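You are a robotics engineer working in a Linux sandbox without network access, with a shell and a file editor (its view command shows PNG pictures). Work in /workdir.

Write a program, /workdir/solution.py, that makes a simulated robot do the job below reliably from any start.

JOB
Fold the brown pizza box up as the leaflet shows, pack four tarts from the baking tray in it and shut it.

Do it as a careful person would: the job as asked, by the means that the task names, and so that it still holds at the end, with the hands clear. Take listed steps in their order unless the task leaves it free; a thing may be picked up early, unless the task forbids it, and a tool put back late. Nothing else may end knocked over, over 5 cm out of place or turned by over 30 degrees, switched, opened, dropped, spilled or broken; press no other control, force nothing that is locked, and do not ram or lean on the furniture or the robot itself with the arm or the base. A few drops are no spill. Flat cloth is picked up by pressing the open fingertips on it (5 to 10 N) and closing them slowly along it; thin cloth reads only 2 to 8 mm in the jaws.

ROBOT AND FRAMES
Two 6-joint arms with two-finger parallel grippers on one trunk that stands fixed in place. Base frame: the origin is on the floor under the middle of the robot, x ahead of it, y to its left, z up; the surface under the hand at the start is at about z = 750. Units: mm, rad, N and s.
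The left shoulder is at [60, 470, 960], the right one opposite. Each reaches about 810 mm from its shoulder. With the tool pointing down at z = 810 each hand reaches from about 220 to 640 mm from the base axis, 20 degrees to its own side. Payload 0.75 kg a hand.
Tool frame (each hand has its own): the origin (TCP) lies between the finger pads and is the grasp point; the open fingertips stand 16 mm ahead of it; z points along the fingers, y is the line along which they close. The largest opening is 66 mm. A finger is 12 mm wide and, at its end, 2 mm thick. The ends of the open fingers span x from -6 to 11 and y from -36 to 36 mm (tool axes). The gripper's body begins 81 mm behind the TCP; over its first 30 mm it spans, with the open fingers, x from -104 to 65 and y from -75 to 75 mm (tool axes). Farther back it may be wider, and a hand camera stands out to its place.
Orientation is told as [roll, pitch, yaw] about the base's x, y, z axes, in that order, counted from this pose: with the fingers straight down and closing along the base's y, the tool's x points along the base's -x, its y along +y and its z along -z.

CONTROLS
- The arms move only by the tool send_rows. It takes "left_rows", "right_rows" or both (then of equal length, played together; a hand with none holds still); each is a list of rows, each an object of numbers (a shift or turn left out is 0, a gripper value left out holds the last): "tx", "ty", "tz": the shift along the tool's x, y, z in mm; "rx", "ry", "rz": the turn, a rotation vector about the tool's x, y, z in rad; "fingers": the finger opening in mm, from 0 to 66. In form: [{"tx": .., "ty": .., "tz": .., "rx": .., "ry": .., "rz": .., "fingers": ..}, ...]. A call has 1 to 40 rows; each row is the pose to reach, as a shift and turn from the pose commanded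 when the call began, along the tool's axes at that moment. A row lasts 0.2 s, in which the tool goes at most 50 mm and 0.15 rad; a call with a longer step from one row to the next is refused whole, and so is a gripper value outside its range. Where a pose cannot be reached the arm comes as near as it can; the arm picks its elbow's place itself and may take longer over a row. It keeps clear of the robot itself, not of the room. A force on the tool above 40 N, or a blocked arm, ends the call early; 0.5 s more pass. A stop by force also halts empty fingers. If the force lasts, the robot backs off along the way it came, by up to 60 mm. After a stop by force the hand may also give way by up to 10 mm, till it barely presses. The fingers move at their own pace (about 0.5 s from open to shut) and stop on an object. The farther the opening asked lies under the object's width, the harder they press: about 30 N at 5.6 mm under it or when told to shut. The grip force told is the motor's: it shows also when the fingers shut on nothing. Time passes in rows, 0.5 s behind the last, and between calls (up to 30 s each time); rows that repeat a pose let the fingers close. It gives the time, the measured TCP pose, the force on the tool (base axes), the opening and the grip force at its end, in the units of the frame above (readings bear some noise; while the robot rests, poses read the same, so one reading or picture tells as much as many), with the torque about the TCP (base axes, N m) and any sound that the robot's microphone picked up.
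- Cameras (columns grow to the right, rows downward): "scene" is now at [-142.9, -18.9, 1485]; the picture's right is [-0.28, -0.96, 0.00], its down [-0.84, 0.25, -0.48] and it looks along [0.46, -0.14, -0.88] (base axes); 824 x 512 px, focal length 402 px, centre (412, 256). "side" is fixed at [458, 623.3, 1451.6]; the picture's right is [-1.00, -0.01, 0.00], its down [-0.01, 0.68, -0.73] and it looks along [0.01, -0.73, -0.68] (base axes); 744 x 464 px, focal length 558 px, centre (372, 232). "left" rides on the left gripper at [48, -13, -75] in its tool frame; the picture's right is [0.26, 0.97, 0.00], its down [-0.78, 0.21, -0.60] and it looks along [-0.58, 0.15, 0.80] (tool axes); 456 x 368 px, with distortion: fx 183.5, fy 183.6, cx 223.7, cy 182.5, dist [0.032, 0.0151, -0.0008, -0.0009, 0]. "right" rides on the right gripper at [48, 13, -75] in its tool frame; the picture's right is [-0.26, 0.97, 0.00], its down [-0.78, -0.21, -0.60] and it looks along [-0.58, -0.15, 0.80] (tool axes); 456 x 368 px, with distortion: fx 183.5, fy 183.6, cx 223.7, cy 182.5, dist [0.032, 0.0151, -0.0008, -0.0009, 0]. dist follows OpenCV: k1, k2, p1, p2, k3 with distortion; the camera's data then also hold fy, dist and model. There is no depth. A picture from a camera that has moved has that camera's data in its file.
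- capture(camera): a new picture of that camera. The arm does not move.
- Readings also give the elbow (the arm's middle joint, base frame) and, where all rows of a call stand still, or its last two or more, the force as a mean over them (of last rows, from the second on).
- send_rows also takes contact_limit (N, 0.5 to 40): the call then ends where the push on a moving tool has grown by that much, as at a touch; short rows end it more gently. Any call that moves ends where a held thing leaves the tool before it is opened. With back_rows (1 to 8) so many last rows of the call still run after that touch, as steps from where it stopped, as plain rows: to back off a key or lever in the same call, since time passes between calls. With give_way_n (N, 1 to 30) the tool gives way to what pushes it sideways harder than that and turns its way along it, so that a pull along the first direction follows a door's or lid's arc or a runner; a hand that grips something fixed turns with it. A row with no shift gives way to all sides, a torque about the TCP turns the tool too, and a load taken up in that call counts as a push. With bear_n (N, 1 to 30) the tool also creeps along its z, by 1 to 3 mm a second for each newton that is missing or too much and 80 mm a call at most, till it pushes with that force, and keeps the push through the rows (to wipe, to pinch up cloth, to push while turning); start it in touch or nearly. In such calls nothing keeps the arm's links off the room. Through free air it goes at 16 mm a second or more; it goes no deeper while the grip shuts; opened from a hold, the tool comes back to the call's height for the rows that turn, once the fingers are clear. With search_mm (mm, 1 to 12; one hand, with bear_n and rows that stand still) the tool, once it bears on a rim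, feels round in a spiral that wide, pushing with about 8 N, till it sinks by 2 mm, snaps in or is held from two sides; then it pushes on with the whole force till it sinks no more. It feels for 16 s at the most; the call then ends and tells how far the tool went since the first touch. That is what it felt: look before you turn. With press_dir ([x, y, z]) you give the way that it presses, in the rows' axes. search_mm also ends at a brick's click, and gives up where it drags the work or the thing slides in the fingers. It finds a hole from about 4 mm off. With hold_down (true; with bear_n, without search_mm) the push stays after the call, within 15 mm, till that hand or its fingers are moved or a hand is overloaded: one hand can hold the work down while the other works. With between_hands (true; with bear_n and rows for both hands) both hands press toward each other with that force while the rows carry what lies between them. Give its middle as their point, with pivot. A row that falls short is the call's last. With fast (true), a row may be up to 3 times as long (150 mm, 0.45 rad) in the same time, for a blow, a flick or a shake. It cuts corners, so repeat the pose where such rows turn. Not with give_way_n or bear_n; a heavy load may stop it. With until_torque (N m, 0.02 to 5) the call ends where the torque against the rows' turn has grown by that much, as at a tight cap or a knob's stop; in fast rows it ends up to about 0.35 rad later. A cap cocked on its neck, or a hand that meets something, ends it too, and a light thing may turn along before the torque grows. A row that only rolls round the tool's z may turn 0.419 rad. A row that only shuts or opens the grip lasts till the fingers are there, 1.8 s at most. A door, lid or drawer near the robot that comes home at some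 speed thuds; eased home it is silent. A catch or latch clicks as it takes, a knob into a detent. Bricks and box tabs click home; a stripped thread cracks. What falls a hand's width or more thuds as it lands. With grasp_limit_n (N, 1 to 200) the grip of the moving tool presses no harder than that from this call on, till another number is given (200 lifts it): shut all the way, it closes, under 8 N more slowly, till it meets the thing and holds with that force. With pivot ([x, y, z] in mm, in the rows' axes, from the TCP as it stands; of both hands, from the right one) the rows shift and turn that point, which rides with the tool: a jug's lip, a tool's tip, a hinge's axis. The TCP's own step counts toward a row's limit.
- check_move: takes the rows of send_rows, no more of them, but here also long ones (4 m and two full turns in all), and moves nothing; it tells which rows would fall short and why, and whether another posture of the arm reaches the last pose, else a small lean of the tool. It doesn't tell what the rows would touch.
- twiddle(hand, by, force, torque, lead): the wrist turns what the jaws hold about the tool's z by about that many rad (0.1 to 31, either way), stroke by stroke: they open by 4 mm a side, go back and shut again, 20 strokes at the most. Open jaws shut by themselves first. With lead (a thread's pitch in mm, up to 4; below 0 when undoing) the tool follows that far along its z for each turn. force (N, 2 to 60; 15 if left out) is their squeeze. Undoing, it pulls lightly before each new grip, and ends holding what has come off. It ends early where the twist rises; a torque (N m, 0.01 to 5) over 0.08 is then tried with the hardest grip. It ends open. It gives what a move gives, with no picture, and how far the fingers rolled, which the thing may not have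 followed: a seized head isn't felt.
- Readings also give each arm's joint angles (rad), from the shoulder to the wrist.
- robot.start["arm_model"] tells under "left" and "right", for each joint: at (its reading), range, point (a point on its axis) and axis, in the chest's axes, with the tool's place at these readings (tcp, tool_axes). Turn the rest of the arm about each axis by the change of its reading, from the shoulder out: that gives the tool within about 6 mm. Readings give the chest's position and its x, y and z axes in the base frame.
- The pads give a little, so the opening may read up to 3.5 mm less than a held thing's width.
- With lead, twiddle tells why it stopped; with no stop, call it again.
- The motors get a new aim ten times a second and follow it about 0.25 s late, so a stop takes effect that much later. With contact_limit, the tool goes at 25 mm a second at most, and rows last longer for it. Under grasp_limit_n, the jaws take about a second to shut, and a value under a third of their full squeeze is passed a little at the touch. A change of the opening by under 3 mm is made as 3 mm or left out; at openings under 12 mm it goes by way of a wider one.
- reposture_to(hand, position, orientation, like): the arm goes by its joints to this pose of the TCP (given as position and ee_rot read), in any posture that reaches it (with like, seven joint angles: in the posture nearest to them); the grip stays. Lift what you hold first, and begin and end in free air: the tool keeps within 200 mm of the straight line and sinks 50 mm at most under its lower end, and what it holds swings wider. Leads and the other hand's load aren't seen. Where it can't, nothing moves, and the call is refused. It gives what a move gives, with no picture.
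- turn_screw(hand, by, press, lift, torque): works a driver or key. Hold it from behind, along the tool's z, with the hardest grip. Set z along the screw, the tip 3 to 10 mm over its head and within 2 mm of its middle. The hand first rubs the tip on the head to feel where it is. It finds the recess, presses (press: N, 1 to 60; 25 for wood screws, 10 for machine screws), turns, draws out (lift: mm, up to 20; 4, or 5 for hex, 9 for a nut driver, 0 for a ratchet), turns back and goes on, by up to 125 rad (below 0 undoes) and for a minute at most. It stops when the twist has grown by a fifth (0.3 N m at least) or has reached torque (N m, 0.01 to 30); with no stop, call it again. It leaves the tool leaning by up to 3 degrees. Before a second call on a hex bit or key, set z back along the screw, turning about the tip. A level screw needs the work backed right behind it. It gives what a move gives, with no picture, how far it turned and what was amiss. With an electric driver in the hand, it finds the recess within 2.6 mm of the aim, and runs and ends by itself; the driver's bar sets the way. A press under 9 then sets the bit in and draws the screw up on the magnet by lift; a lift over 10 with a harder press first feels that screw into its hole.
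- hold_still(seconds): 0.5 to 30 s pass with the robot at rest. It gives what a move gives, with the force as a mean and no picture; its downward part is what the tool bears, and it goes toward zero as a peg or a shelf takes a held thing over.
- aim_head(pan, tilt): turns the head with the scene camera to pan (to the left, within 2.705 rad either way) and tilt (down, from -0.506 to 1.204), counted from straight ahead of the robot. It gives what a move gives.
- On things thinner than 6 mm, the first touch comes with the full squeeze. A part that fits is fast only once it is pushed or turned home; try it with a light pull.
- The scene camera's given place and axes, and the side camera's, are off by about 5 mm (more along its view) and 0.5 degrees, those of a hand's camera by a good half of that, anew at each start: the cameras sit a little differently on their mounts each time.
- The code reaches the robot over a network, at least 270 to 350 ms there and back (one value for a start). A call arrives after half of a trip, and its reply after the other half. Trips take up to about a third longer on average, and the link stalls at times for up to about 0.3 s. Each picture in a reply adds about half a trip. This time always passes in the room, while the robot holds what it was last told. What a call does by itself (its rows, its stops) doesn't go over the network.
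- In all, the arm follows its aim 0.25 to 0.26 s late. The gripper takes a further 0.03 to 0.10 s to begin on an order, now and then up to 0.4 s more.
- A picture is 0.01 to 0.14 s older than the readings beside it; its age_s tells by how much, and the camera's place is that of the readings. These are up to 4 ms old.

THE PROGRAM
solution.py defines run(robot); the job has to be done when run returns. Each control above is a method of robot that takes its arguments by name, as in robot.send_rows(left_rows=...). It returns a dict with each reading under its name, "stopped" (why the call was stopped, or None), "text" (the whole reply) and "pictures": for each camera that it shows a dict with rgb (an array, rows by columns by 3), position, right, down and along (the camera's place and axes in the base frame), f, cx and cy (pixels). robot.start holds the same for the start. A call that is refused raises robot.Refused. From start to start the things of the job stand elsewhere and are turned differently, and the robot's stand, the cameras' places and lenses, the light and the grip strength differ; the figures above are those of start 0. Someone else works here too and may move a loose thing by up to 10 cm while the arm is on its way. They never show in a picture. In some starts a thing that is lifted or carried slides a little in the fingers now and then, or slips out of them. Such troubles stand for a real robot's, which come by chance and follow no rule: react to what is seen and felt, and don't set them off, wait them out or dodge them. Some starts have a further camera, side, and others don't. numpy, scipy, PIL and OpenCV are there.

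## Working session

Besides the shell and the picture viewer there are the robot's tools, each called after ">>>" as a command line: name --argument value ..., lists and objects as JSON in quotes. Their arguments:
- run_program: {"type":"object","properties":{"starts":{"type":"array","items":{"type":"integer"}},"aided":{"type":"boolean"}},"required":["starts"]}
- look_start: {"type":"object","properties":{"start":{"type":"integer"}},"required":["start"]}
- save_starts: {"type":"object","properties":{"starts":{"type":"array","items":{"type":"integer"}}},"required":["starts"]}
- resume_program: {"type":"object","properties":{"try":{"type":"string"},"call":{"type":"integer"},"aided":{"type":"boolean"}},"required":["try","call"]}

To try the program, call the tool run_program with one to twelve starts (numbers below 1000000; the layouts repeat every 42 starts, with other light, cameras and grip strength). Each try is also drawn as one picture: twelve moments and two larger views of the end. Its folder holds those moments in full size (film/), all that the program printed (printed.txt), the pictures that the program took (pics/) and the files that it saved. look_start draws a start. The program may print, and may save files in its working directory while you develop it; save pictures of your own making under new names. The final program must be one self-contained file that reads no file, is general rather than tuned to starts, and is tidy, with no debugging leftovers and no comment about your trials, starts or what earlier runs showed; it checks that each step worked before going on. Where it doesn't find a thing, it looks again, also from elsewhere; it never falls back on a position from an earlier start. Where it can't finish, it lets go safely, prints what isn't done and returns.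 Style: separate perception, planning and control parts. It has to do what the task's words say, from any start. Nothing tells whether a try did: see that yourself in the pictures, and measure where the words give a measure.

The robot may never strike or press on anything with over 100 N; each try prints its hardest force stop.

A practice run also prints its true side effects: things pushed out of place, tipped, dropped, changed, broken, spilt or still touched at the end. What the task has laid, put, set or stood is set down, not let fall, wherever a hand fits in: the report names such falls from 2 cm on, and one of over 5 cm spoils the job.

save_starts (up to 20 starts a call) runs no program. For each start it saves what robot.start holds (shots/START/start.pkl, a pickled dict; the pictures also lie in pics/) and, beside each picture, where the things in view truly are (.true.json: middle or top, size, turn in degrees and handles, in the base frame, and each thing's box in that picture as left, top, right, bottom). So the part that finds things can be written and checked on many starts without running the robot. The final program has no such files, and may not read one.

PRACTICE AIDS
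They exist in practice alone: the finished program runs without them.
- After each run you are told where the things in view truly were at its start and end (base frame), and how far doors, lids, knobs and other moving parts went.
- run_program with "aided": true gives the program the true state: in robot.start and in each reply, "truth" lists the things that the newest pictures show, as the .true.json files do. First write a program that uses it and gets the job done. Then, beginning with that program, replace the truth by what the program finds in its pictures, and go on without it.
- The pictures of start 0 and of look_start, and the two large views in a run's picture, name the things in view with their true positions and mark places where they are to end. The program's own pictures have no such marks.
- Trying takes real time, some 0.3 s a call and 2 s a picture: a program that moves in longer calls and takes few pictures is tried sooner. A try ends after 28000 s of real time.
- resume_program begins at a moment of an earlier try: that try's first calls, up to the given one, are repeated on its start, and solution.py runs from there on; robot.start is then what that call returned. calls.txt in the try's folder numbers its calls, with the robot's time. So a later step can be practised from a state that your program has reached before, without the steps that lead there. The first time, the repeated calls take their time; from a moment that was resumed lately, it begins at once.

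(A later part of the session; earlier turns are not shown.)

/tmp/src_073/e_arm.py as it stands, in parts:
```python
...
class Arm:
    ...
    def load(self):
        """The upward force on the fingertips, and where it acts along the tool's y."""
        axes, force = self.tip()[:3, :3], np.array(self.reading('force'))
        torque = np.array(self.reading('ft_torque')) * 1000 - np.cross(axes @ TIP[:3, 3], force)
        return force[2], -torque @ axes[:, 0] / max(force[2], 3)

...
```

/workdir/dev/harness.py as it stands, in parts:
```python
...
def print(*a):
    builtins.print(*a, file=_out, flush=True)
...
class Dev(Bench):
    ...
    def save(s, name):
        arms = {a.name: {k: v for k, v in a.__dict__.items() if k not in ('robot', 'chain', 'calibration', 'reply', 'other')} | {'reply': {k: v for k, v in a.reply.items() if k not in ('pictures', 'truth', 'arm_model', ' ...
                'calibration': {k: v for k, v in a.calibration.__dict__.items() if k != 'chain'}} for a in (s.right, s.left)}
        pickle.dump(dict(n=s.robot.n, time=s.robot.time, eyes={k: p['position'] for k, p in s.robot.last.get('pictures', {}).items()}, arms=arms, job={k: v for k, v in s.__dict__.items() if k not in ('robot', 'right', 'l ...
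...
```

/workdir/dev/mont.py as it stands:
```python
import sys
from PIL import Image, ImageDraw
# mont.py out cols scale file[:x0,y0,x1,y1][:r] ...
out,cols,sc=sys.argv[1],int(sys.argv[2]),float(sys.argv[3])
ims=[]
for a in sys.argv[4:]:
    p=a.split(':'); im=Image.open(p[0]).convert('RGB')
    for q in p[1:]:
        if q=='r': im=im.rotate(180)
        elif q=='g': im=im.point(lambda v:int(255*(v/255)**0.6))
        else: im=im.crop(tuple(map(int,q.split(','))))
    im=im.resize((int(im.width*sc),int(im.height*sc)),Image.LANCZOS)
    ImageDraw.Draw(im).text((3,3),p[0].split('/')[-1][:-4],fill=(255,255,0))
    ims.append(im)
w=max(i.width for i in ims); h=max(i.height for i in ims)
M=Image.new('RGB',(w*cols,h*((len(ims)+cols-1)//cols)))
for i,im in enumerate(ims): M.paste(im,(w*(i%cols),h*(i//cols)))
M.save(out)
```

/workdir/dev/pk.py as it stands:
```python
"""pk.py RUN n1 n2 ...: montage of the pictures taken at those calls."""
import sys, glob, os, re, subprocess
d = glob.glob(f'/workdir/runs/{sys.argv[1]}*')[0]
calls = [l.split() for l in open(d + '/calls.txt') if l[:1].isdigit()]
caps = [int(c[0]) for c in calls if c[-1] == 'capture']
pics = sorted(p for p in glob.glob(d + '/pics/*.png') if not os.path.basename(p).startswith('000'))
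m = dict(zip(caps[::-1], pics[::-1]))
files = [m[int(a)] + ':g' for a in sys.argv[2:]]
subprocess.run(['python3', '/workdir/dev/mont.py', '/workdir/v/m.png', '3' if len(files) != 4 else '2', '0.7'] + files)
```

```bash
cd /workdir && for s in 10 16 18 5 6 15 4; do grep "guided\|tucked\|home" runs/073_start$s/out.txt | head -3 | sed -e 's/ w[0-9]* g[0-9]*//' | tr '\n' '|'; echo; done; n=$(grep -m1 -A1 guided runs/073_start4/out.txt | tail -1 | cut -d' ' -f1); m=$(grep -m1 -A1 guided runs/073_start15/out.txt | tail -1 | cut -d' ' -f1); k=$(grep -m1 -A1 guided runs/073_start10/out.txt | tail -1 | cut -d' ' -f1); python3 dev/pk.py 073_start4 $n $((n+2)) && cp v/m.png v/a.png; python3 dev/pk.py 073_start15 $m $((m+2)) && cp v/m.png v/b.png; python3 dev/pk.py 073_start10 $k $((k+2)); python3 -c "
from PIL import Image
ims=[Image.open('/workdir/v/%s.png'%n) for n in 'abm']; w=ims[0].width*2//3; h=ims[0].height
o=Image.new('RGB',(w,h*3)); [o.paste(i,(0,h*k)) for k,i in enumerate(ims)]; o=o.resize((w*3//2,h*9//2)); o.save('/workdir/v/m.png'); print(o.size)"
```

```text
701 guided tip [-13 77 61] err [7 -0 6] F [1 5 2]|703 tucked tip [-23 -67 41] err [-3 -2 -4] F [-1 -2 0]|706 home tip [-24 -66 39] err [-4 0 -2] F [-2 -2 7]|
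679 guided tip [-20 73 59] err [0 -4 4] F [1 2 2]|681 tucked tip [-22 -67 43] err [-2 -2 -1] F [-0 -2 5]|684 home tip [-23 -67 38] err [-3 -1 -2] F [-1 -1 4]|
789 guided tip [-17 76 58] err [3 -1 3] F [-0 4 2]|791 tucked tip [-22 -64 44] err [-2 1 0] F [-1 -3 7]|794 home tip [-23 -65 39] err [-3 1 -1] F [0 -2 3]|
755 guided tip [-11 78 60] err [9 1 5] F [1 3 2]|757 tucked tip [-22 -64 40] err [-2 1 -4] F [-0 -2 1]|760 home tip [-22 -61 38] err [-2 5 -2] F [-3 -2 12]|
733 guided tip [-18 75 58] err [2 -2 3] F [-0 3 2]|735 tucked tip [-23 -68 44] err [-3 -3 -0] F [-2 -3 6]|738 home tip [-23 -67 40] err [-3 -1 -1] F [-2 -1 3]|
889 guided tip [-20 75 61] err [-0 -2 6] F [0 2 2]|891 tucked tip [-23 -64 50] err [-3 1 6] F [-6 -4 18]|894 home tip [-23 -65 43] err [-3 0 3] F [-2 -1 10]|
657 guided tip [-17 73 61] err [3 -4 6] F [1 3 2]|659 tucked tip [-22 -64 49] err [-2 1 5] F [-3 -3 13]|662 home tip [-24 -63 42] err [-4 3 2] F [-2 1 9]|
(957, 1156)
```

View /workdir/v/m.png

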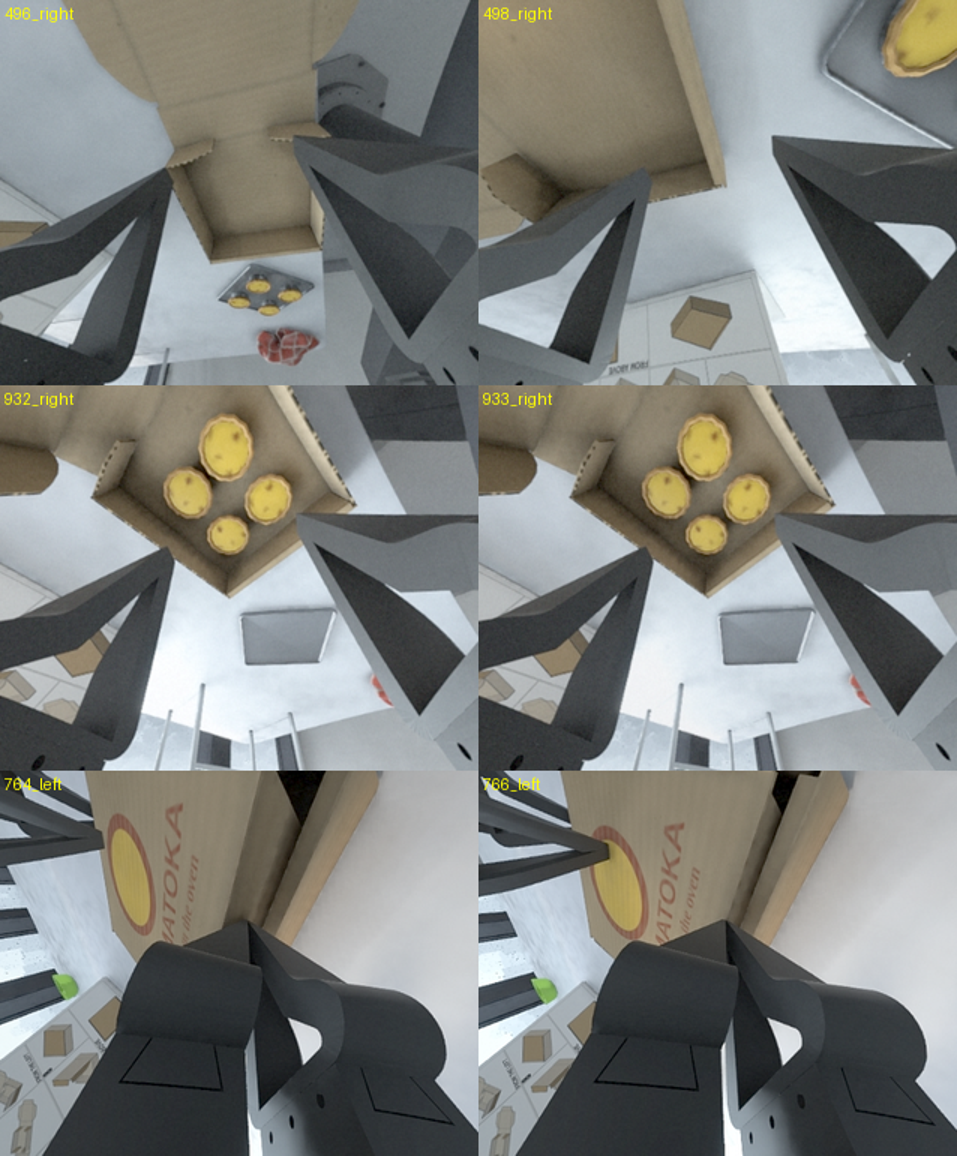

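```bash
cd /workdir && sed -i "s/^pics = sorted(\(.*\))$/pics = sorted((\1), key=lambda p: int(os.path.basename(p).split('_')[0]))/" dev/pk.py && n=$(grep -m1 -A1 guided runs/073_start4/out.txt | tail -1 | cut -d' ' -f1); m=$(grep -m1 -A1 guided runs/073_start15/out.txt | tail -1 | cut -d' ' -f1); python3 dev/pk.py 073_start4 $n $((n+2)) && cp v/m.png v/a.png; python3 dev/pk.py 073_start15 $m $((m+2)) && cp v/m.png v/b.png; python3 -c "
from PIL import Image
ims=[Image.open('/workdir/v/%s.png'%n) for n in 'ab']; w=ims[0].width*2//3; h=ims[0].height
o=Image.new('RGB',(w,h*2)); [o.paste(i,(0,h*k)) for k,i in enumerate(ims)]; o=o.resize((w*3//2,h*3)); o.save('/workdir/v/m.png'); print(o.size)"
```

```text
(957, 771)
```

View /workdir/v/m.png

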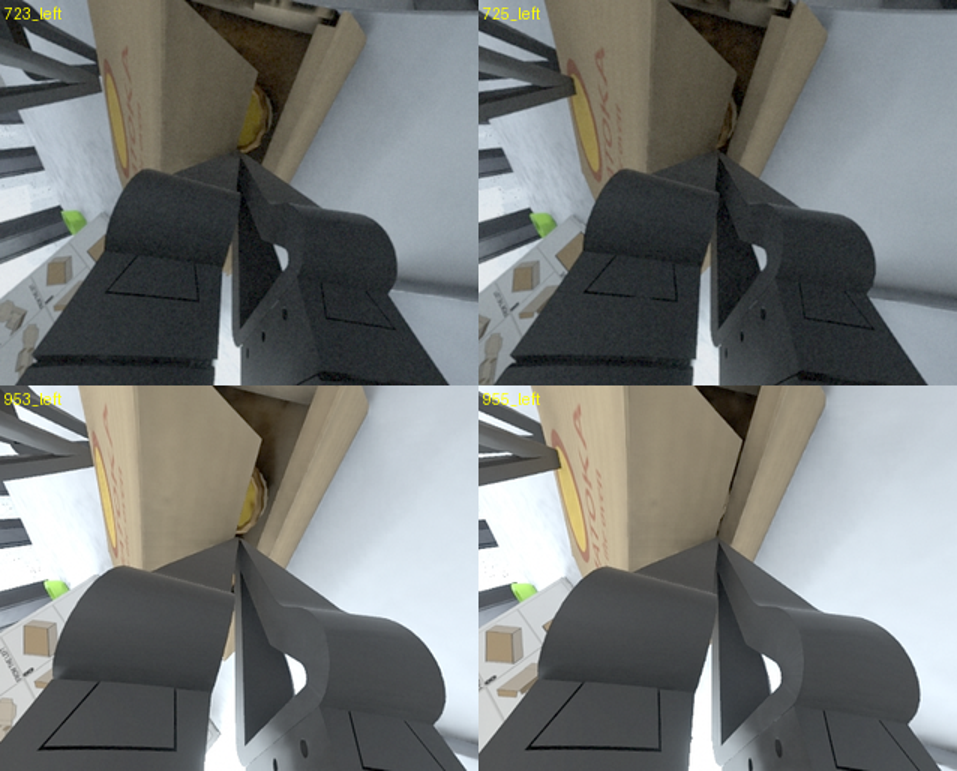

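```bash
cd /workdir && sed -n '/unpinned\|hooked/,/stage 6/p' runs/073_start19/out.txt | grep -v "ridge\|peek" | cut -c1-150 | head -24; cat > /tmp/t.py <<'EOF'
import pickle, numpy as np
np.set_printoptions(precision=2, suppress=True, linewidth=150)
L = pickle.load(open('/workdir/runs/073_start19/log.pkl','rb'))['looks']
for l in L:
    if l['arm']=='left': print(l['n'], l['joints'])
for k in '456':
    s = pickle.load(open(f'/workdir/runs/073_start19/state_{k}.pkl','rb')); a = s['arms']['left']; print(k, a['aim'], np.array(a['reply']['left_joint angles']), a['in_step'], a['reply']['left_position'], None if a['sent'] is None else a['sent'][:3,3])
EOF
python3 /tmp/t.py
```

```text
366 hooked tip [-56 81 24] err [2 1 0] F [-1 -0 4] w26 g6
370 lookR 118/8 s0 [368 -206 0] z-0 T[366 -202 0] front=91(90) top=24(18) inner=127(128) fs=88(86) ffe=90(90)
373 astride tip [50 81 21] err [-6 3 -4] F [6 5 -2] w36 g0
   STOP 375 stopped in row 4 (left hand): the held thing left the tool; the comman [1.3, 1.8, -0.1]
   REFUSED left [0 0 -1]
   REFUSED right [-2 7 2]
378 squeezed tip [52 89 23] err [-4 1 -2] F [-2 -4 -4] w11 g15
382 pinched tip [49 95 24] err [-7 7 -1] F [-1 -0 0] w13 g5
384 lookL 230/19 s2 [367 -198 1] z1 T[370 -194 1] top=58(46) inner=122(123)
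   TEXT 396 heard: click, click
396 right tip [49 95 24] err [-7 7 -1] F [3 3 6] w12 g5
407 lookR 182/15 s0 [363 -197 -2] z-1 T[362 -192 -2] top=84(93) inner=96(86)
== stage 5 raising the back wall call 407 t923
409 lookR 69/3 s0 [365 -196 -2] z-0 T[362 -192 -2] top=84(93) inner=96(86)
411 tipped tip [45 -127 181] err [-0 -0 2] F [-5 -1 14] w10 g11
417 lookR 144/5 s0 [363 -201 -2] z-1 T[362 -193 -2] back=37(33) lid=-5(-1)
420 lookR 113/5 s0 [364 -196 -2] z-1 T[362 -193 -2] top=84(91) inner=96(88)
== stage 6 folding the lid call 420 t963
333 [ 0.98  0.77  0.93  0.21  1.16 -0.64]
335 [1.12 0.81 0.92 0.21 1.05 1.  ]
337 [ 1.01  0.72  1.21  0.44  0.74 -0.17]
339 [ 0.94  0.52  1.76  1.14  0.48 -0.06]
345 [ 0.94  0.52  1.76  1.14  0.48 -0.06]
384 [1.04 0.63 1.34 0.41 0.69 0.74]
422 [ 1.08  0.44  1.53  0.87  0.45 -1.24]
424 [ 1.08  0.44  1.54  0.87  0.45 -1.25]
426 [ 1.08  0.44  1.54  0.88  0.46 -1.27]
428 [ 1.1   0.61  1.43  0.97  0.41 -1.35]
430 [ 1.1   0.61  1.43  0.97  0.4  -1.34]
432 [ 1.1   0.61  1.43  0.97  0.39 -1.36]
4 [ 0.21 -0.34  2.13 -0.    1.35 -0.06] [ 0.2  -0.35  0.    2.14 -0.01  1.34 -0.06] True [302.2, 420.8, 997.6] [ 303.8   420.49 1000.71]
5 [ 0.21 -0.34  2.14 -0.04  1.35 -0.07] [ 0.1  -0.44  0.    2.22  0.11  1.27 -0.2 ] True [294.9, 423.7, 996.9] [ 304.23  426.17 1002.73]
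6 [ 0.21 -0.34  2.14 -0.04  1.35 -0.07] [ 0.1  -0.44  0.    2.22  0.11  1.27 -0.2 ] True [294.9, 423.7, 996.9] [ 304.23  426.17 1002.73]
```

```bash
cd /workdir; wc -l src/*.py; cat src/e_arm.py
```

```text
  138 src/a_geom.py
   89 src/b_box.py
  380 src/c_see.py
  388 src/d_plan.py
  234 src/e_arm.py
  765 src/f_job.py
 1994 total


# ==========================================================================
# Control: one arm
# ==========================================================================

class Failure(Exception):
    """A step that could not be done."""


class Arm:
    """Moves the fingertips to true poses, with the joints' lag and give allowed for."""
    STIFFNESS = np.array([80.0, 270, 230, 55, 80, 10])
    ROW_SHIFT, ROW_TURN = 42.0, 7.5

    def __init__(self, robot, name):
        self.robot, self.name, self.reply = robot, name, robot.start
        self.chain = Chain(robot.start['arm_model'][name], np.array(robot.start['chest position']))
        stated = inv(self.read_pose()) @ View(robot.start['pictures'][name]).frame
        self.stated_mount = stated
        self.calibration = Calibration(self.chain, stated)
        self.way = np.zeros(6)
        self.aim = self.joints()
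        self.trim = np.zeros(6)
        self.sent, self.in_step, self.other = None, False, None
        self.box, self.clicked, self.laden = None, False, False

    def reading(self, key):
        return self.reply[f'{self.name}_{key}']

    def read_pose(self):
        rotation = Rotation.from_euler('xyz', self.reading('ee_rot')).as_matrix()
        return pose(rotation @ DOWN[:3, :3], self.reading('position'))

    def joints(self):
        return self.chain.solve(self.read_pose(), np.array(self.reading('joint angles'))[Chain.USED])[0]

    def tip(self, joints=None):
        return self.calibration.tool(self.joints() if joints is None else joints) @ TIP

    def camera(self):
        return self.calibration.tool(self.joints()) @ self.calibration.mount

    def bearing(self, point):
        return math.degrees(math.atan2(*(point - self.chain.shoulder)[1::-1]))

    def distance(self, point):
        return np.linalg.norm((point - self.chain.shoulder)[:2])

    def picture(self):
        view = View(self.robot.capture(camera=self.name)['pictures'][self.name])
        if self.calibration.mount is self.stated_mount and self.reading('width') > OPEN - 1:
            mount = find_mount(view, self.stated_mount)
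            self.calibration.mount = self.stated_mount if mount is None else mount
        view.mask_fingers(self.calibration.mount, self.reading('width'))
        return view

    def solve(self, tip, near):
        return self.calibration.joints(tip @ inv(TIP), near)

    def posture(self, tip):
        """The elbow-up joints for a tip frame, with the wrist's roll nearest to its middle; None if out of reach."""
        bearing = math.radians(self.bearing(tip[:3, 3]))
        roll = (bearing - math.radians(heading(tip @ DOWN)) + math.pi) % (2 * math.pi) - math.pi
        side = np.sign(self.chain.axes[0, 2])
        joints, miss = self.solve(tip, np.array([side * bearing, 0.5, 1.5, 0, 1.2, side * roll]))
        low, high = self.chain.limits.T
        return joints if miss < 0.5 and joints[2] > 0.4 and (joints > low + 0.05).all() and (
            joints < high - 0.05).all() else None

    def room(self, tips):
        """The least distance, in rad, from a joint's end or from the straight wrist along these tip frames."""
        joints, least = self.posture(tips[0]), np.inf
        if joints is None:
            return -np.inf
        for tip in tips:
            joints, miss = self.solve(tip, joints)
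            low, high = self.chain.limits.T
            least = min(least, *(joints - low), *(high - joints), joints[2] - 0.3, joints[4] - 0.15, 1 - miss)
        return least

    def lag(self, joints, give):
        """How far the command must lead the joints for their weight and for their friction, which grows with the load."""
        tool = self.chain.frame(joints)
        lever = self.distance(tool[:3, 3] - 150 * tool[:3, 2])
        sag = np.array([0, 0.041 * lever, 5.5, 0.5, 1, 0])
        friction = np.array([3, 3.5, 2.5, 4.5, 4, 5]) + np.array([0, 0.48, 0.5, 0, 0, 0]) * np.abs(sag - 1000 * give)
        return (self.way * friction - sag) / 1000

    def tip_jacobian(self, joints, lever=0.0):
        tool, jacobian = self.chain.forward(joints)
        return jacobian[:3] + np.cross(jacobian[3:].T, tool[:3, :3] @ (TIP[:3, 3] + (0, lever, 0))).T

    def give(self, joints, force, lever=0.0):
        """How far the joints give when the fingertips push with this force."""
        return self.tip_jacobian(joints, lever).T @ force / 1000 / self.STIFFNESS

    def command(self, joints, step):
        """The pose to send so that the joints come to these angles and the tips press as asked."""
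        self.way = np.clip(self.way + (joints - self.aim) / 0.002, -1, 1)
        self.aim = joints
        give = self.give(joints, step.push, step.lever)
        return self.chain.frame(joints + self.trim + self.lag(joints, give) + give)

    def settle(self):
        """In free air, gives the arm an absolute command, from which rows can be counted."""
        self.command_absolutely(self.command(self.joints(), Step(None)))

    def command_absolutely(self, target):
        """Beside the other hand this may be refused; then rows lead there from the command that the pose suggests."""
        angles = Rotation.from_matrix((target @ DOWN)[:3, :3]).as_euler('xyz')
        try:
            self.reply = self.robot.reposture_to(hand=self.name, position=target[:3, 3].tolist(),
                                                 orientation=angles.tolist())
            self.sent, self.in_step = target, True
        except self.robot.Refused:
            joints = self.joints()
            give = self.give(joints, -np.array(self.reading('force')))
            self.sent, self.in_step = self.chain.frame(joints + self.lag(joints, give) + give), False
            print('   REFUSED', self.name, f0((target - self.sent)[:3, 3]))  #D
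            self.send([(target, None)], {})

    def true_up(self):
        """In free air, adds to the next commands what the joints fell short by."""
        short = np.clip(self.aim - self.joints(), -0.015, 0.015)
        self.way = np.clip(self.way + short / 0.002 * (self.way * short > 0), -1, 1)
        self.trim = self.trim + short

    def hold_to(self, step, slack=2.0):
        """Repeats a step, each time with what the joints fell short by, till the tips are there."""
        for _ in range(4):
            if np.linalg.norm((self.tip() - self.box @ step.tip)[:3, 3]) < slack:
                break
            self.true_up()
            self.work([step] * 2)

    def correct_push(self, force, slack):
        """In contact, adds to the next commands what the push lacks of this force; False if that is within slack."""
        lacking = force + np.array(self.reading('force'))
        if np.linalg.norm(lacking) < slack:
            return False
        self.trim = self.trim + self.give(self.aim, 0.8 * lacking)
        return True

    def load(self):
        """The upward force on the fingertips, and where it acts along the tool's y."""
        axes, force = self.tip()[:3, :3], np.array(self.reading('force'))
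        torque = np.array(self.reading('ft_torque')) * 1000 - np.cross(axes @ TIP[:3, 3], force)
        return force[2], -torque @ axes[:, 0] / max(force[2], 3)

    def follow(self, steps, **options):
        """Runs the steps; where the grip merely lost what it pinched, it goes on with the rest."""
        rows = []
        for step in steps:
            joints, miss = self.solve(step.tip, self.aim)
            if miss > 2:
                raise Failure(f'a pose is out of the {self.name} arm\'s reach')
            target = self.command(joints, step)
            rows += [(target, step.fingers)]
        while rows:
            rows = self.send(rows, options)

    def work(self, steps, **options):
        """Runs steps that are given in the frame of the box, as this arm's camera last saw it."""
        self.follow([step._replace(tip=self.box @ step.tip, push=self.box[:3, :3] @ step.push) for step in steps],
                    **options)

    def send(self, rows, options):
        """Sends the first rows in one call and returns those that are still to do."""
        spread, last = [], self.sent
        for target, fingers in rows:
            change = untwist(inv(last) @ target)
            count = math.ceil(max(np.linalg.norm(change[:3]) / 48, np.linalg.norm(change[3:]) / 8.4, 1e-6))
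            spread += [(blend(last, target, (i + 1) / count), fingers) for i in range(count)]
            last = target
        now = spread[:40]
        message = []
        for target, fingers in now:
            change = untwist(inv(self.sent) @ target)
            row = dict(zip(('tx', 'ty', 'tz', 'rx', 'ry', 'rz'), [*change[:3], *np.radians(change[3:])]))
            message.append({**row, **({} if fingers is None else {'fingers': np.clip(fingers, 0, OPEN)})})
        message = [{key: float(value) for key, value in row.items()} for row in message]
        if 'bear_n' in options:
            way = unit(self.tip_jacobian(self.aim) @ self.give(self.aim, downward(1.0)))
            options = {**options, 'press_dir': (way @ self.sent[:3, :3]).tolist(), 'bear_n': -options['bear_n'] * way[2]}
            self.in_step = False
        self.reply = self.robot.send_rows(**{self.name + '_rows': message}, **options)
        self.clicked = self.clicked or 'click' in self.reply['text']
        reason = self.reply['stopped'] or ('out of reach' in self.reply['text'] and 'short of its goal')
        if not reason:
            self.sent = now[-1][0]
            return spread[40:]
        print('   STOP', self.robot.n, reason[:70], self.reading('force'))  #D
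        self.sent, self.in_step = self.read_pose(), False
        if self.other.sent is not None:
            self.other.reply = self.reply
            self.other.command_absolutely(self.other.sent)
        if self.laden or 'left the tool' not in reason:
            self.aim = self.joints()
            raise Failure(f'the {self.name} arm was {reason}')
        done = int(reason.split('row')[1].split()[0])
        if 'bear_n' not in options:
            self.command_absolutely(now[done - 1][0])
        return spread[min(done, len(spread) - 1):]

    def route(self, tip, fingers=None):
        """Steps along the straight line to a tip frame, turning the way that the wrist allows."""
        goal = self.posture(tip)
        if goal is None:
            raise Failure(f'a pose is out of the {self.name} arm\'s reach')
        begin, start = self.aim, self.tip(self.aim)
        turns = [self.tip(begin + share * (goal - begin)) for share in np.linspace(0, 1, 9)]
        angle = sum(np.linalg.norm(untwist(inv(a) @ b)[3:]) for a, b in zip(turns, turns[1:]))
        count = math.ceil(max(np.linalg.norm(tip[:3, 3] - start[:3, 3]) / self.ROW_SHIFT, angle / self.ROW_TURN, 1))
        steps = []
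        for share in np.arange(1, count + 1) / count:
            frame = self.tip(begin + share * (goal - begin))
            frame[:3, 3] = start[:3, 3] + share * (tip[:3, 3] - start[:3, 3])
            steps.append(Step(frame, fingers))
        return steps + steps[-1:]

    def travel(self, tip, fingers=None):
        self.trim = np.zeros(6)
        if self.sent is None or not self.in_step:
            self.settle()
        self.follow(self.route(tip, fingers))

    def grip(self, widths, **options):
        rows = [(self.sent, width) for width in widths]
        while rows:
            rows = self.send(rows, options)

    def wait(self, seconds):
        self.reply = self.robot.hold_still(seconds=seconds)
```

```bash
cd /workdir; sed -n 1,420p src/f_job.py
```

```text
# ==========================================================================
# Control: keeping track of the things on the table
# ==========================================================================

class Bench:
    """What is known of the table, the box and the tarts, and the moves and looks that keep it up to date."""
    HEAD_POSES = ((0.0, 0.92), (-0.35, 1.05), (0.35, 1.05))

    def __init__(self, robot):
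        self.robot = robot
        self.right, self.left = Arm(robot, 'right'), Arm(robot, 'left')
        self.right.other, self.left.other = self.left, self.right
        self.box, self.shape = shift(420, -240, TABLE), Shape()
        self.guesses, self.guess_doubt = [{}], 0.0
        self.edge, self.station, self.tarts, self.tray_places, self.packed = None, None, [], [], []

    @property
    def folds(self):
        return self.shape.folds

    def angle(self, *names):
        return sum(self.folds.get(name, 0.0) for name in names)

    def level_box(self):
        return shift(*self.box[:3, 3]) @ turn(z=heading(self.box))

    def lid_stands(self):
        return any(folds.get('back', 0) > 15 for folds in [self.folds] + self.guesses)

    def expect(self, guesses, doubt=10.0):
        """Notes the folds that the coming action may leave; the next look finds out which it did."""
        self.guesses, self.guess_doubt = list(guesses), doubt

    def move(self, arm, tip, fingers=OPEN):
        """Travels to a tip frame of the base frame, over the lid's top where the lid is in the way."""
        ends = [arm.tip(arm.aim), tip]
        if self.lid_stands() and min(apply(inv(self.box), end[:3, 3])[1] for end in ends) < -40:
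            for end in ends:
                ways = over_lid(end, arm.bearing(end[:3, 3]))
                frame = next((way for way in ways if arm.room([way]) > 0.1), end)
                if min(np.abs(untwist(inv(each) @ frame)).max() for each in ends) > 3:
                    arm.travel(frame, fingers)
        arm.travel(tip, fingers)

    def park(self, arm):
        tip = arm.tip(arm.aim)
        lifted = shift(z=TABLE + 130 - tip[2, 3]) @ tip
        if tip[2, 3] < TABLE + 120 and arm.room([lifted]) > 0:
            arm.travel(lifted)
        if np.abs(untwist(inv(tip) @ PARKS[arm.name])).max() > 10:
            self.move(arm, PARKS[arm.name])

    def let_go(self, arm):
        """Eases off, opens the fingers a little unless they are shut on nothing, and backs off along them."""
        tip, width = arm.tip(), min(arm.reading('width') + 22, OPEN) * (arm.reading('width') > 1)
        arm.laden, arm.trim = False, np.zeros(6)
        if arm.sent is not None and tip[2, 3] < TABLE + OVER_LID - 20:
            away = [step for step in behind(tip, (10, 30, 60)) if arm.solve(step.tip, arm.aim)[1] < 1]
            arm.follow([Step(tip)] * 2 + [Step(tip, width)] * 3 + away)

    def scene_views(self):
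        for pan, tilt in self.HEAD_POSES:
            self.robot.aim_head(pan=pan, tilt=tilt)
            yield View(self.robot.capture(camera='scene')['pictures']['scene'])

    def scan(self):
        """Finds the box, the table's edge and the loose tarts from the head."""
        for view in self.scene_views():
            found = [search_box(view, view.frame, self.level_box(), {**self.folds, **guess}, 200, 49)
                     for guess in (self.guesses[0], self.guesses[-1])[:len(self.guesses)]]
            box, score = max(found, key=lambda each: each[1])
            self.tell('scan %.2f' % score, box)  #D
            if score > 0.35:
                self.box, self.edge = box, self.edge or table_edge(view)
                self.note_tarts(view)
                if self.tarts or self.packed:
                    return
        raise Failure('the box or the tarts were not found')

    def note_tarts(self, view):
        self.tarts = [tart for tart in find_tarts(view, view.frame) if beside_box(self.box, tart)][:4]

    def find_loose_tarts(self):
        for view in self.scene_views():
            self.note_tarts(view)
            if len(self.tarts) + len(self.packed) >= 4:
                return
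            self.park(self.right)
        if not self.tarts:
            raise Failure('no more tarts were found')

    def match(self, arm, view, box, spread):
        """The best fit of the box to a hand's picture, starting from this frame; None if it is poor."""
        calibration = arm.calibration
        if spread:
            calibration.expect_box(box, spread, spread / 3)
        seen_at, doubt = calibration.predict(arm.joints())
        fits = [fit_box(view, seen_at, inv(calibration.mount), doubt, self.shape.guessing(guess, self.guess_doubt))
                for guess in self.guesses]
        fit = max(filter(None, fits), key=lambda f: (f.matched - 4 * f.missed) / (f.matched + f.missed + 20), default=None)
        return fit if fit and fit.matched >= max(25, 1.3 * fit.missed) and fit.surprise < 60 else None

    def look(self, arm, spread=8.0):
        """Measures the box from where the hand is.  It may have slid by spread since the last look."""
        view = arm.picture()
        fit = self.match(arm, view, self.box, spread)
        if fit is None:
            found, _ = search_box(view, arm.camera(), self.level_box(), {**self.folds, **self.guesses[-1]}, 126, 35)
            fit = self.match(arm, view, found, 12)
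            self.tell('searched', found)  #D
        if fit is None:
            raise Failure('the box is not where it was expected')
        arm.calibration.update(arm.joints(), fit)
        self.box = arm.box = arm.camera() @ fit.seen_at
        self.shape, self.guesses = fit.shape, [{}]
        return fit  #D

    def hover(self, arm, place, spread=8.0, fingers=OPEN):
        """Goes to a tip frame of the box frame and looks, again if the box has moved."""
        for _ in range(3):
            self.move(arm, self.box @ place, fingers)
            self.look(arm, spread)
            off = untwist(inv(self.box @ place) @ arm.tip())
            if np.linalg.norm(off[:3]) < 40 and np.linalg.norm(off[3:]) < 12:
                return

    def overview(self, spread=15.0):
        place = HIGH_VIEW if self.lid_stands() else LOW_VIEW
        places = (shift(0, -back) @ place for back in range(0, 200, 40))
        self.hover(self.right, next((p for p in places if self.right.room([self.box @ p]) > 0), place), spread)

    def survey(self, arm):
        """Views of the box at rest from several sides, which calibrate the arm."""
        spread = 20
        for place in SURVEYS[arm.name]:
            if arm.posture(self.box @ place) is not None:
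                self.move(arm, self.box @ place)
                self.look(arm, spread)
                spread = 0

    def clear_hands(self):
        for arm in (self.left, self.right):
            self.let_go(arm)
        for arm in (self.left, self.right):
            self.park(arm)

    def flip_for(self, tips):
        """Which way round the right hand has more room along the tip frames that tips(flipped) gives."""
        return max((False, True), key=lambda flip: min(self.right.room([self.box @ tip for tip in tips(flip)]), 0.5))


# ==========================================================================
# Control: moving the box
# ==========================================================================

def drag(bench, goal):
    """Slides the flat blank with both fingertips pressed on its floor."""
    arm = bench.right
    bench.hover(arm, shift(z=HOVER) @ DRAG_GRIP)
    start = bench.level_box()
    way = (goal - start)[:2, 3] * 1.1
    shares = [0, *np.linspace(0, 1, int(np.linalg.norm(way) / 12) + 2), 1, 1]
    arm.follow(above(start @ DRAG_GRIP, (40, 15, 5))
               + [Step(shift(*way * share) @ start @ DRAG_GRIP, OPEN, downward(9)) for share in shares]
               + above(shift(*way) @ start @ DRAG_GRIP, (5, 30, 70, 110, 110)))
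    bench.box = shift(*way * 0.85) @ start
    bench.overview()


def carry(bench, goal):
    """Slides and turns the box by its raised near side."""
    arm = bench.right
    bench.hover(arm, shift(z=HOVER) @ CARRY_GRIP)
    start = bench.level_box()
    arm.follow(above(start @ CARRY_GRIP, (40, 15, 0, 0), 50.0) + [Step(start @ CARRY_GRIP, 0.0)], grasp_limit_n=200)
    way, angle = (goal - start)[:2, 3], heading(inv(start) @ goal)
    shares = np.linspace(0, 1, int(max(np.linalg.norm(way) / 15, abs(angle) / 4)) + 2)
    bench.box = shift(*way) @ start @ turn(z=angle)
    bench.expect([{'near side': bench.angle('near side')}])
    end = bench.box @ CARRY_GRIP
    arm.follow([Step(shift(*way * share) @ start @ turn(z=angle * share) @ CARRY_GRIP) for share in shares]
               + [Step(end), Step(end, 30.0), Step(end, 30.0)] + above(end, (5, 30)) + above(end, (70, 70), OPEN))
    bench.overview()


def bring(bench, goal, slack):
    """Brings the box to within slack of a frame on the table."""
    for _ in range(4):
        walled = bench.angle('near side') > 65
        if np.linalg.norm((goal - bench.box)[:2, 3]) < slack and (
                not walled or abs(heading(inv(bench.box) @ goal)) < slack / 3):
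            return
        (carry if walled else drag)(bench, goal)
    raise Failure('the box does not slide to its place')


# ==========================================================================
# Control: folding the walls
# ==========================================================================

def settle_press(arm, step):
    """Repeats a pressing step till the push is straight down and as strong as it should be."""
    for _ in range(4):
        if not arm.correct_push(downward(PRESS + 2), 3.5):
            return
        arm.work([step])


def level_tips(arm, plan, roll):
    """Rolls the pressing hand up till its inner fingertip just takes the load off the outer one; returns that roll."""
    rising = False
    for _ in range(16):
        settle_press(arm, plan.step(roll, OPEN))
        inner_bears = -plan.sign * arm.load()[1] > 0.3 * OPEN
        if inner_bears and rising:
            break
        rising = not inner_bears
        roll = max(roll + (0.3 if rising else -1.2), -6)
        arm.work([plan.step(roll, OPEN)])
    return roll


def prise(bench, plan):
    """The first stroke on a flat flap, which gives the outer fingertip only its thickness to hold on to.
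    Returns whether the edge was held to the end."""
    arm = bench.right
    arm.work(plan.near(plan.LEVEL))
    arm.true_up()
    arm.work(plan.land(plan.LEVEL), grasp_limit_n=10)
    roll = level_tips(arm, plan, plan.LEVEL)
    arm.work([plan.step(roll, OPEN, press) for press in (19, plan.FIRM, plan.FIRM)])
    arm.grip([OPEN - 4, plan.nip()])
    bench.tips(plan, 'nip %.1f d%d' % (roll, plan.drag))  #D
    plan.anchor(inv(arm.box) @ arm.tip(), arm.reading('width'))
    arm.work(plan.lift(roll, 4))
    arm.grip([plan.nip() - 8] * 2, grasp_limit_n=15)
    bench.tips(plan, 'regrip'); bench.peek('ns fs top inner front')  #D
    arm.work(plan.lift(4, 27))
    bench.tips(plan, 'lifted'); bench.peek('ns fs top inner front')  #D
    held = arm.reading('grasp_force') > 3
    arm.work(plan.release(arm.reading('width')))
    return held


def pinch(bench, plan):
    """One stroke that folds a raised flap farther."""
    arm, roll = bench.right, -0.5
    arm.work(plan.near(roll))
    arm.true_up()
    arm.work(plan.land(roll), grasp_limit_n=12 if plan.angle < 40 else 16)
    settle_press(arm, plan.step(roll, OPEN))
    if plan.angle < 40:
        arm.grip([OPEN - 4, plan.nip()])
        bench.tips(plan, 'nip d%d' % plan.drag)  #D
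        plan.anchor(inv(arm.box) @ arm.tip(), arm.reading('width'))
    arm.work(plan.fold(roll), bear_n=PRESS)
    bench.tips(plan, 'swept %.0f' % plan.reached); bench.peek()  #D
    if plan.reached >= plan.goal:
        arm.wait(6)
    arm.work(plan.release(arm.reading('width')))


def crease(bench, name, station):
    """Folds a flap that lies on the table till it rests at its angle, or nearly so after several full sweeps.
    After a stroke that gained nothing, the next one drags with another force."""
    flap, corner = FLAPS[name], 6.0 * (name == 'front wall')
    sweeps, misses, lifted = 0, 0, False

    def angle():
        return max(bench.angle(*flap.hinges), 0)

    def plan():
        flipped = bench.flip_for(lambda flip: Pinch(flap, flip, angle() + corner).rolls())
        return Pinch(flap, flipped, angle() + corner, DRAGS[misses % len(DRAGS)])

    for _ in range(20):
        if angle() >= flap.rest * np.interp(sweeps, (1, 2, 4, 8), (1, 0.975, 0.95, 0.85)):
            return
        bring(bench, station(), 25 if name == 'near side' else 50)
        bench.hover(bench.right, plan().above(HOVER + 3 * corner))
        stroke, before = plan(), angle()
        bench.expect([folded(flap, before)])
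        if before < 7 and not lifted:
            lifted = prise(bench, stroke)
        else:
            lifted = False
            pinch(bench, stroke)
        sweeps += stroke.reached >= flap.goal
        bench.expect(folded(flap, rest) for rest in np.linspace(before, rest_after(stroke.reached), 4))
        bench.overview()
        misses += not lifted and angle() < before + 4
    raise Failure(f'the {name} does not stay up')


def twist_ear(bench, name, goal=150.0):
    """Takes an ear by its faces, twists it past its place, and lets go where it comes to rest.
    A light push keeps the box from turning along; what it does turn, the ear lacks."""
    def grip(angle):
        return ear_grip(name, {**bench.folds, name: angle})

    arm, start, rest = bench.right, bench.angle(name), rest_after(goal)
    bench.move(arm, arm.box @ shift(z=45) @ grip(start), 44.0)
    bench.expect({name: angle} for angle in (start, 45, rest))
    arm.work(above(grip(start), (20, 5, 0, 0)) + [Step(grip(start), 0.0)], grasp_limit_n=20)
    arm.work([Step(grip(angle), None, downward(EAR_PUSH)) for angle in np.linspace(start, goal, 20)[1:]])
    bench.tell('twisted'); bench.peek()  #D
    arm.wait(4)
    held, before = arm.reading('width') > 1, bench.box
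    arm.work([Step(grip(angle)) for angle in np.linspace(goal, rest, 8)[1:]] + [Step(grip(rest), 24.0)] * 2
             + above(grip(rest), (10,)) + above(grip(rest), (30, 55), OPEN))
    if held:
        bench.expect(({name: angle} for angle in (start, rest - 3)), 2)
    bench.overview()
    slip = abs(heading(inv(before) @ bench.box))
    if slip > 8 and bench.angle(name) > start + 10:
        bench.expect([{name: max(rest_after(goal - slip) - 3, start)}], 2)
        bench.overview(2)


def pin_down(arm):
    """Pins the box's floor to the table with shut fingertips."""
    arm.travel(arm.box @ shift(z=80) @ PIN, 0.0)
    arm.work(above(PIN, (40, 18, 9, 7)))
    arm.true_up()
    arm.work(above(PIN, (4, 1)) + pressing(PIN, (5, 10, PRESS)))
    settle_press(arm, *pressing(PIN, [PRESS]))


def turn_over(bench):
    """While the right hand pins the box, the left raises the front wall and hooks the inner wall down."""
    left, right = bench.left, bench.right
    bench.hover(left, RollOver(bench.folds).approach()[0].tip, 0)
    bench.hover(right, shift(0, -45, 100) @ turn(z=90) @ DOWN)
    pin_down(right)
    bench.look(left)
    plan = RollOver(bench.folds)
    bench.expect([{}, WALL_SPRUNG], 6)
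    left.work(plan.approach())
    left.true_up()
    left.work(plan.raise_wall())
    left.hold_to(plan.raise_wall()[-1])
    bench.tell('raised', arm=left); bench.peek('front top inner ffe nfe')  #D
    left.work(plan.reach_over())
    for shares in ((0, 0.5), (0.5, 1)):
        left.work(plan.turn_over(*shares))
        bench.tell('turning', arm=left)  #D
        left.hold_to(plan.wall_turn(shares[1]), 3)
        bench.tell('turned', arm=left); bench.peek('front top inner ffe nfe', 'left')  #D
    left.grip([plan.wall_turn(1).fingers - 7] * 2)
    bench.tell('hooked', arm=left); bench.peek('front top inner ffe nfe', 'left')  #D
    right.work(pressing(PIN, (9, 4)) + above(PIN, (2, 10, 40, 80)))


def squeeze_wall(bench):
    """The right hand takes over from the left and holds the inner wall lightly against the front wall."""
    left, right = bench.left, bench.right
    right.travel(right.box @ WALL_VIEW, OPEN)
    bench.expect([WALL_HOOKED], 3)
    bench.look(right)
    bench.expect([WALL_SPRUNG], 6)
    right.travel(right.box @ astride(56, 95, 23).tip, 56.0)
    right.work([astride(56, height, 23) for height in (80, 68, 68)])
    right.true_up()
    right.work([astride(56, height, 23) for height in (55, 45, 36, 29, 25, 25)]
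               + [astride(33 + gap, 25, gap) for gap in (16, 9, 3)], grasp_limit_n=18)
    bench.tell('astride'); bench.peek('front top inner ffe nfe')  #D
    right.work([astride(width, 25, gap) for width, gap in ((30, 1), (25, 0), (20, 0), (15, 0), (11, 0))]
               + [astride(10, 25)._replace(fingers=0.0)] * 2)
    bench.tell('squeezed'); bench.peek('front top inner ffe nfe')  #D
    left.follow(RollOver.release(left.tip(left.aim)))
    right.grip([14.0] * 2)
    right.grip([0.0] * 3, grasp_limit_n=8)
    bench.tell('pinched'); bench.peek('front top inner ffe nfe')  #D
    if right.reading('width') > 17:
        raise Failure('the inner wall does not lie against the front wall')


def press_ridge(arm, force, rounds, done):
    """Presses ever harder, up to what the arm allows, and afresh after a stop.  Returns the push last asked for."""
    for _ in range(rounds):
        try:
            arm.work(pressing(RIDGE, [force] * 4))
        except Failure:
            arm.settle()
            force /= 2
            continue
        print(arm.robot.n, 'ridge %d' % force, f0(arm.reading('force')))  #D
        if done():
            break
        force += np.clip(0.5 * (HARDEST_PRESS - arm.load()[0]), 0, 5)
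    return force


def lock_wall(bench):
    """The left hand presses on the wall's ridge till the tabs click into their slots, and then till they are home."""
    left, right = bench.left, bench.right
    bench.expect([WALL_LOCKED | {'top': 58, 'inner': 122}], 2)
    bench.look(left)
    bench.expect([WALL_SPRUNG, WALL_LOCKED], 3)
    left.travel(left.box @ shift(z=35) @ RIDGE, 0.0)
    left.work(above(RIDGE, (20, 12, 10, 10)))
    left.true_up()
    left.work(above(RIDGE, (5, 2)))
    right.work(pressing(astride(10, 25).tip, (4, 8, 11, 11)))
    left.clicked = False
    force = press_ridge(left, 6.0, 16, lambda: left.clicked)
    bench.tell('right'); bench.peek('front top inner')  #D
    right.work([astride(24, 25)] * 3)
    press_ridge(left, force, 8, lambda: left.load()[0] > HARDEST_PRESS - 6)
    left.wait(12)
    bench.peek('front top inner')  #D
    left.work(pressing(RIDGE, (10, 0)) + above(RIDGE, (10, 30, 60, 90)))
    right.work([astride(40, height, 15) for height in (35, 55, 80, 105)])


# ==========================================================================
# Control: folding the lid
# ==========================================================================
```

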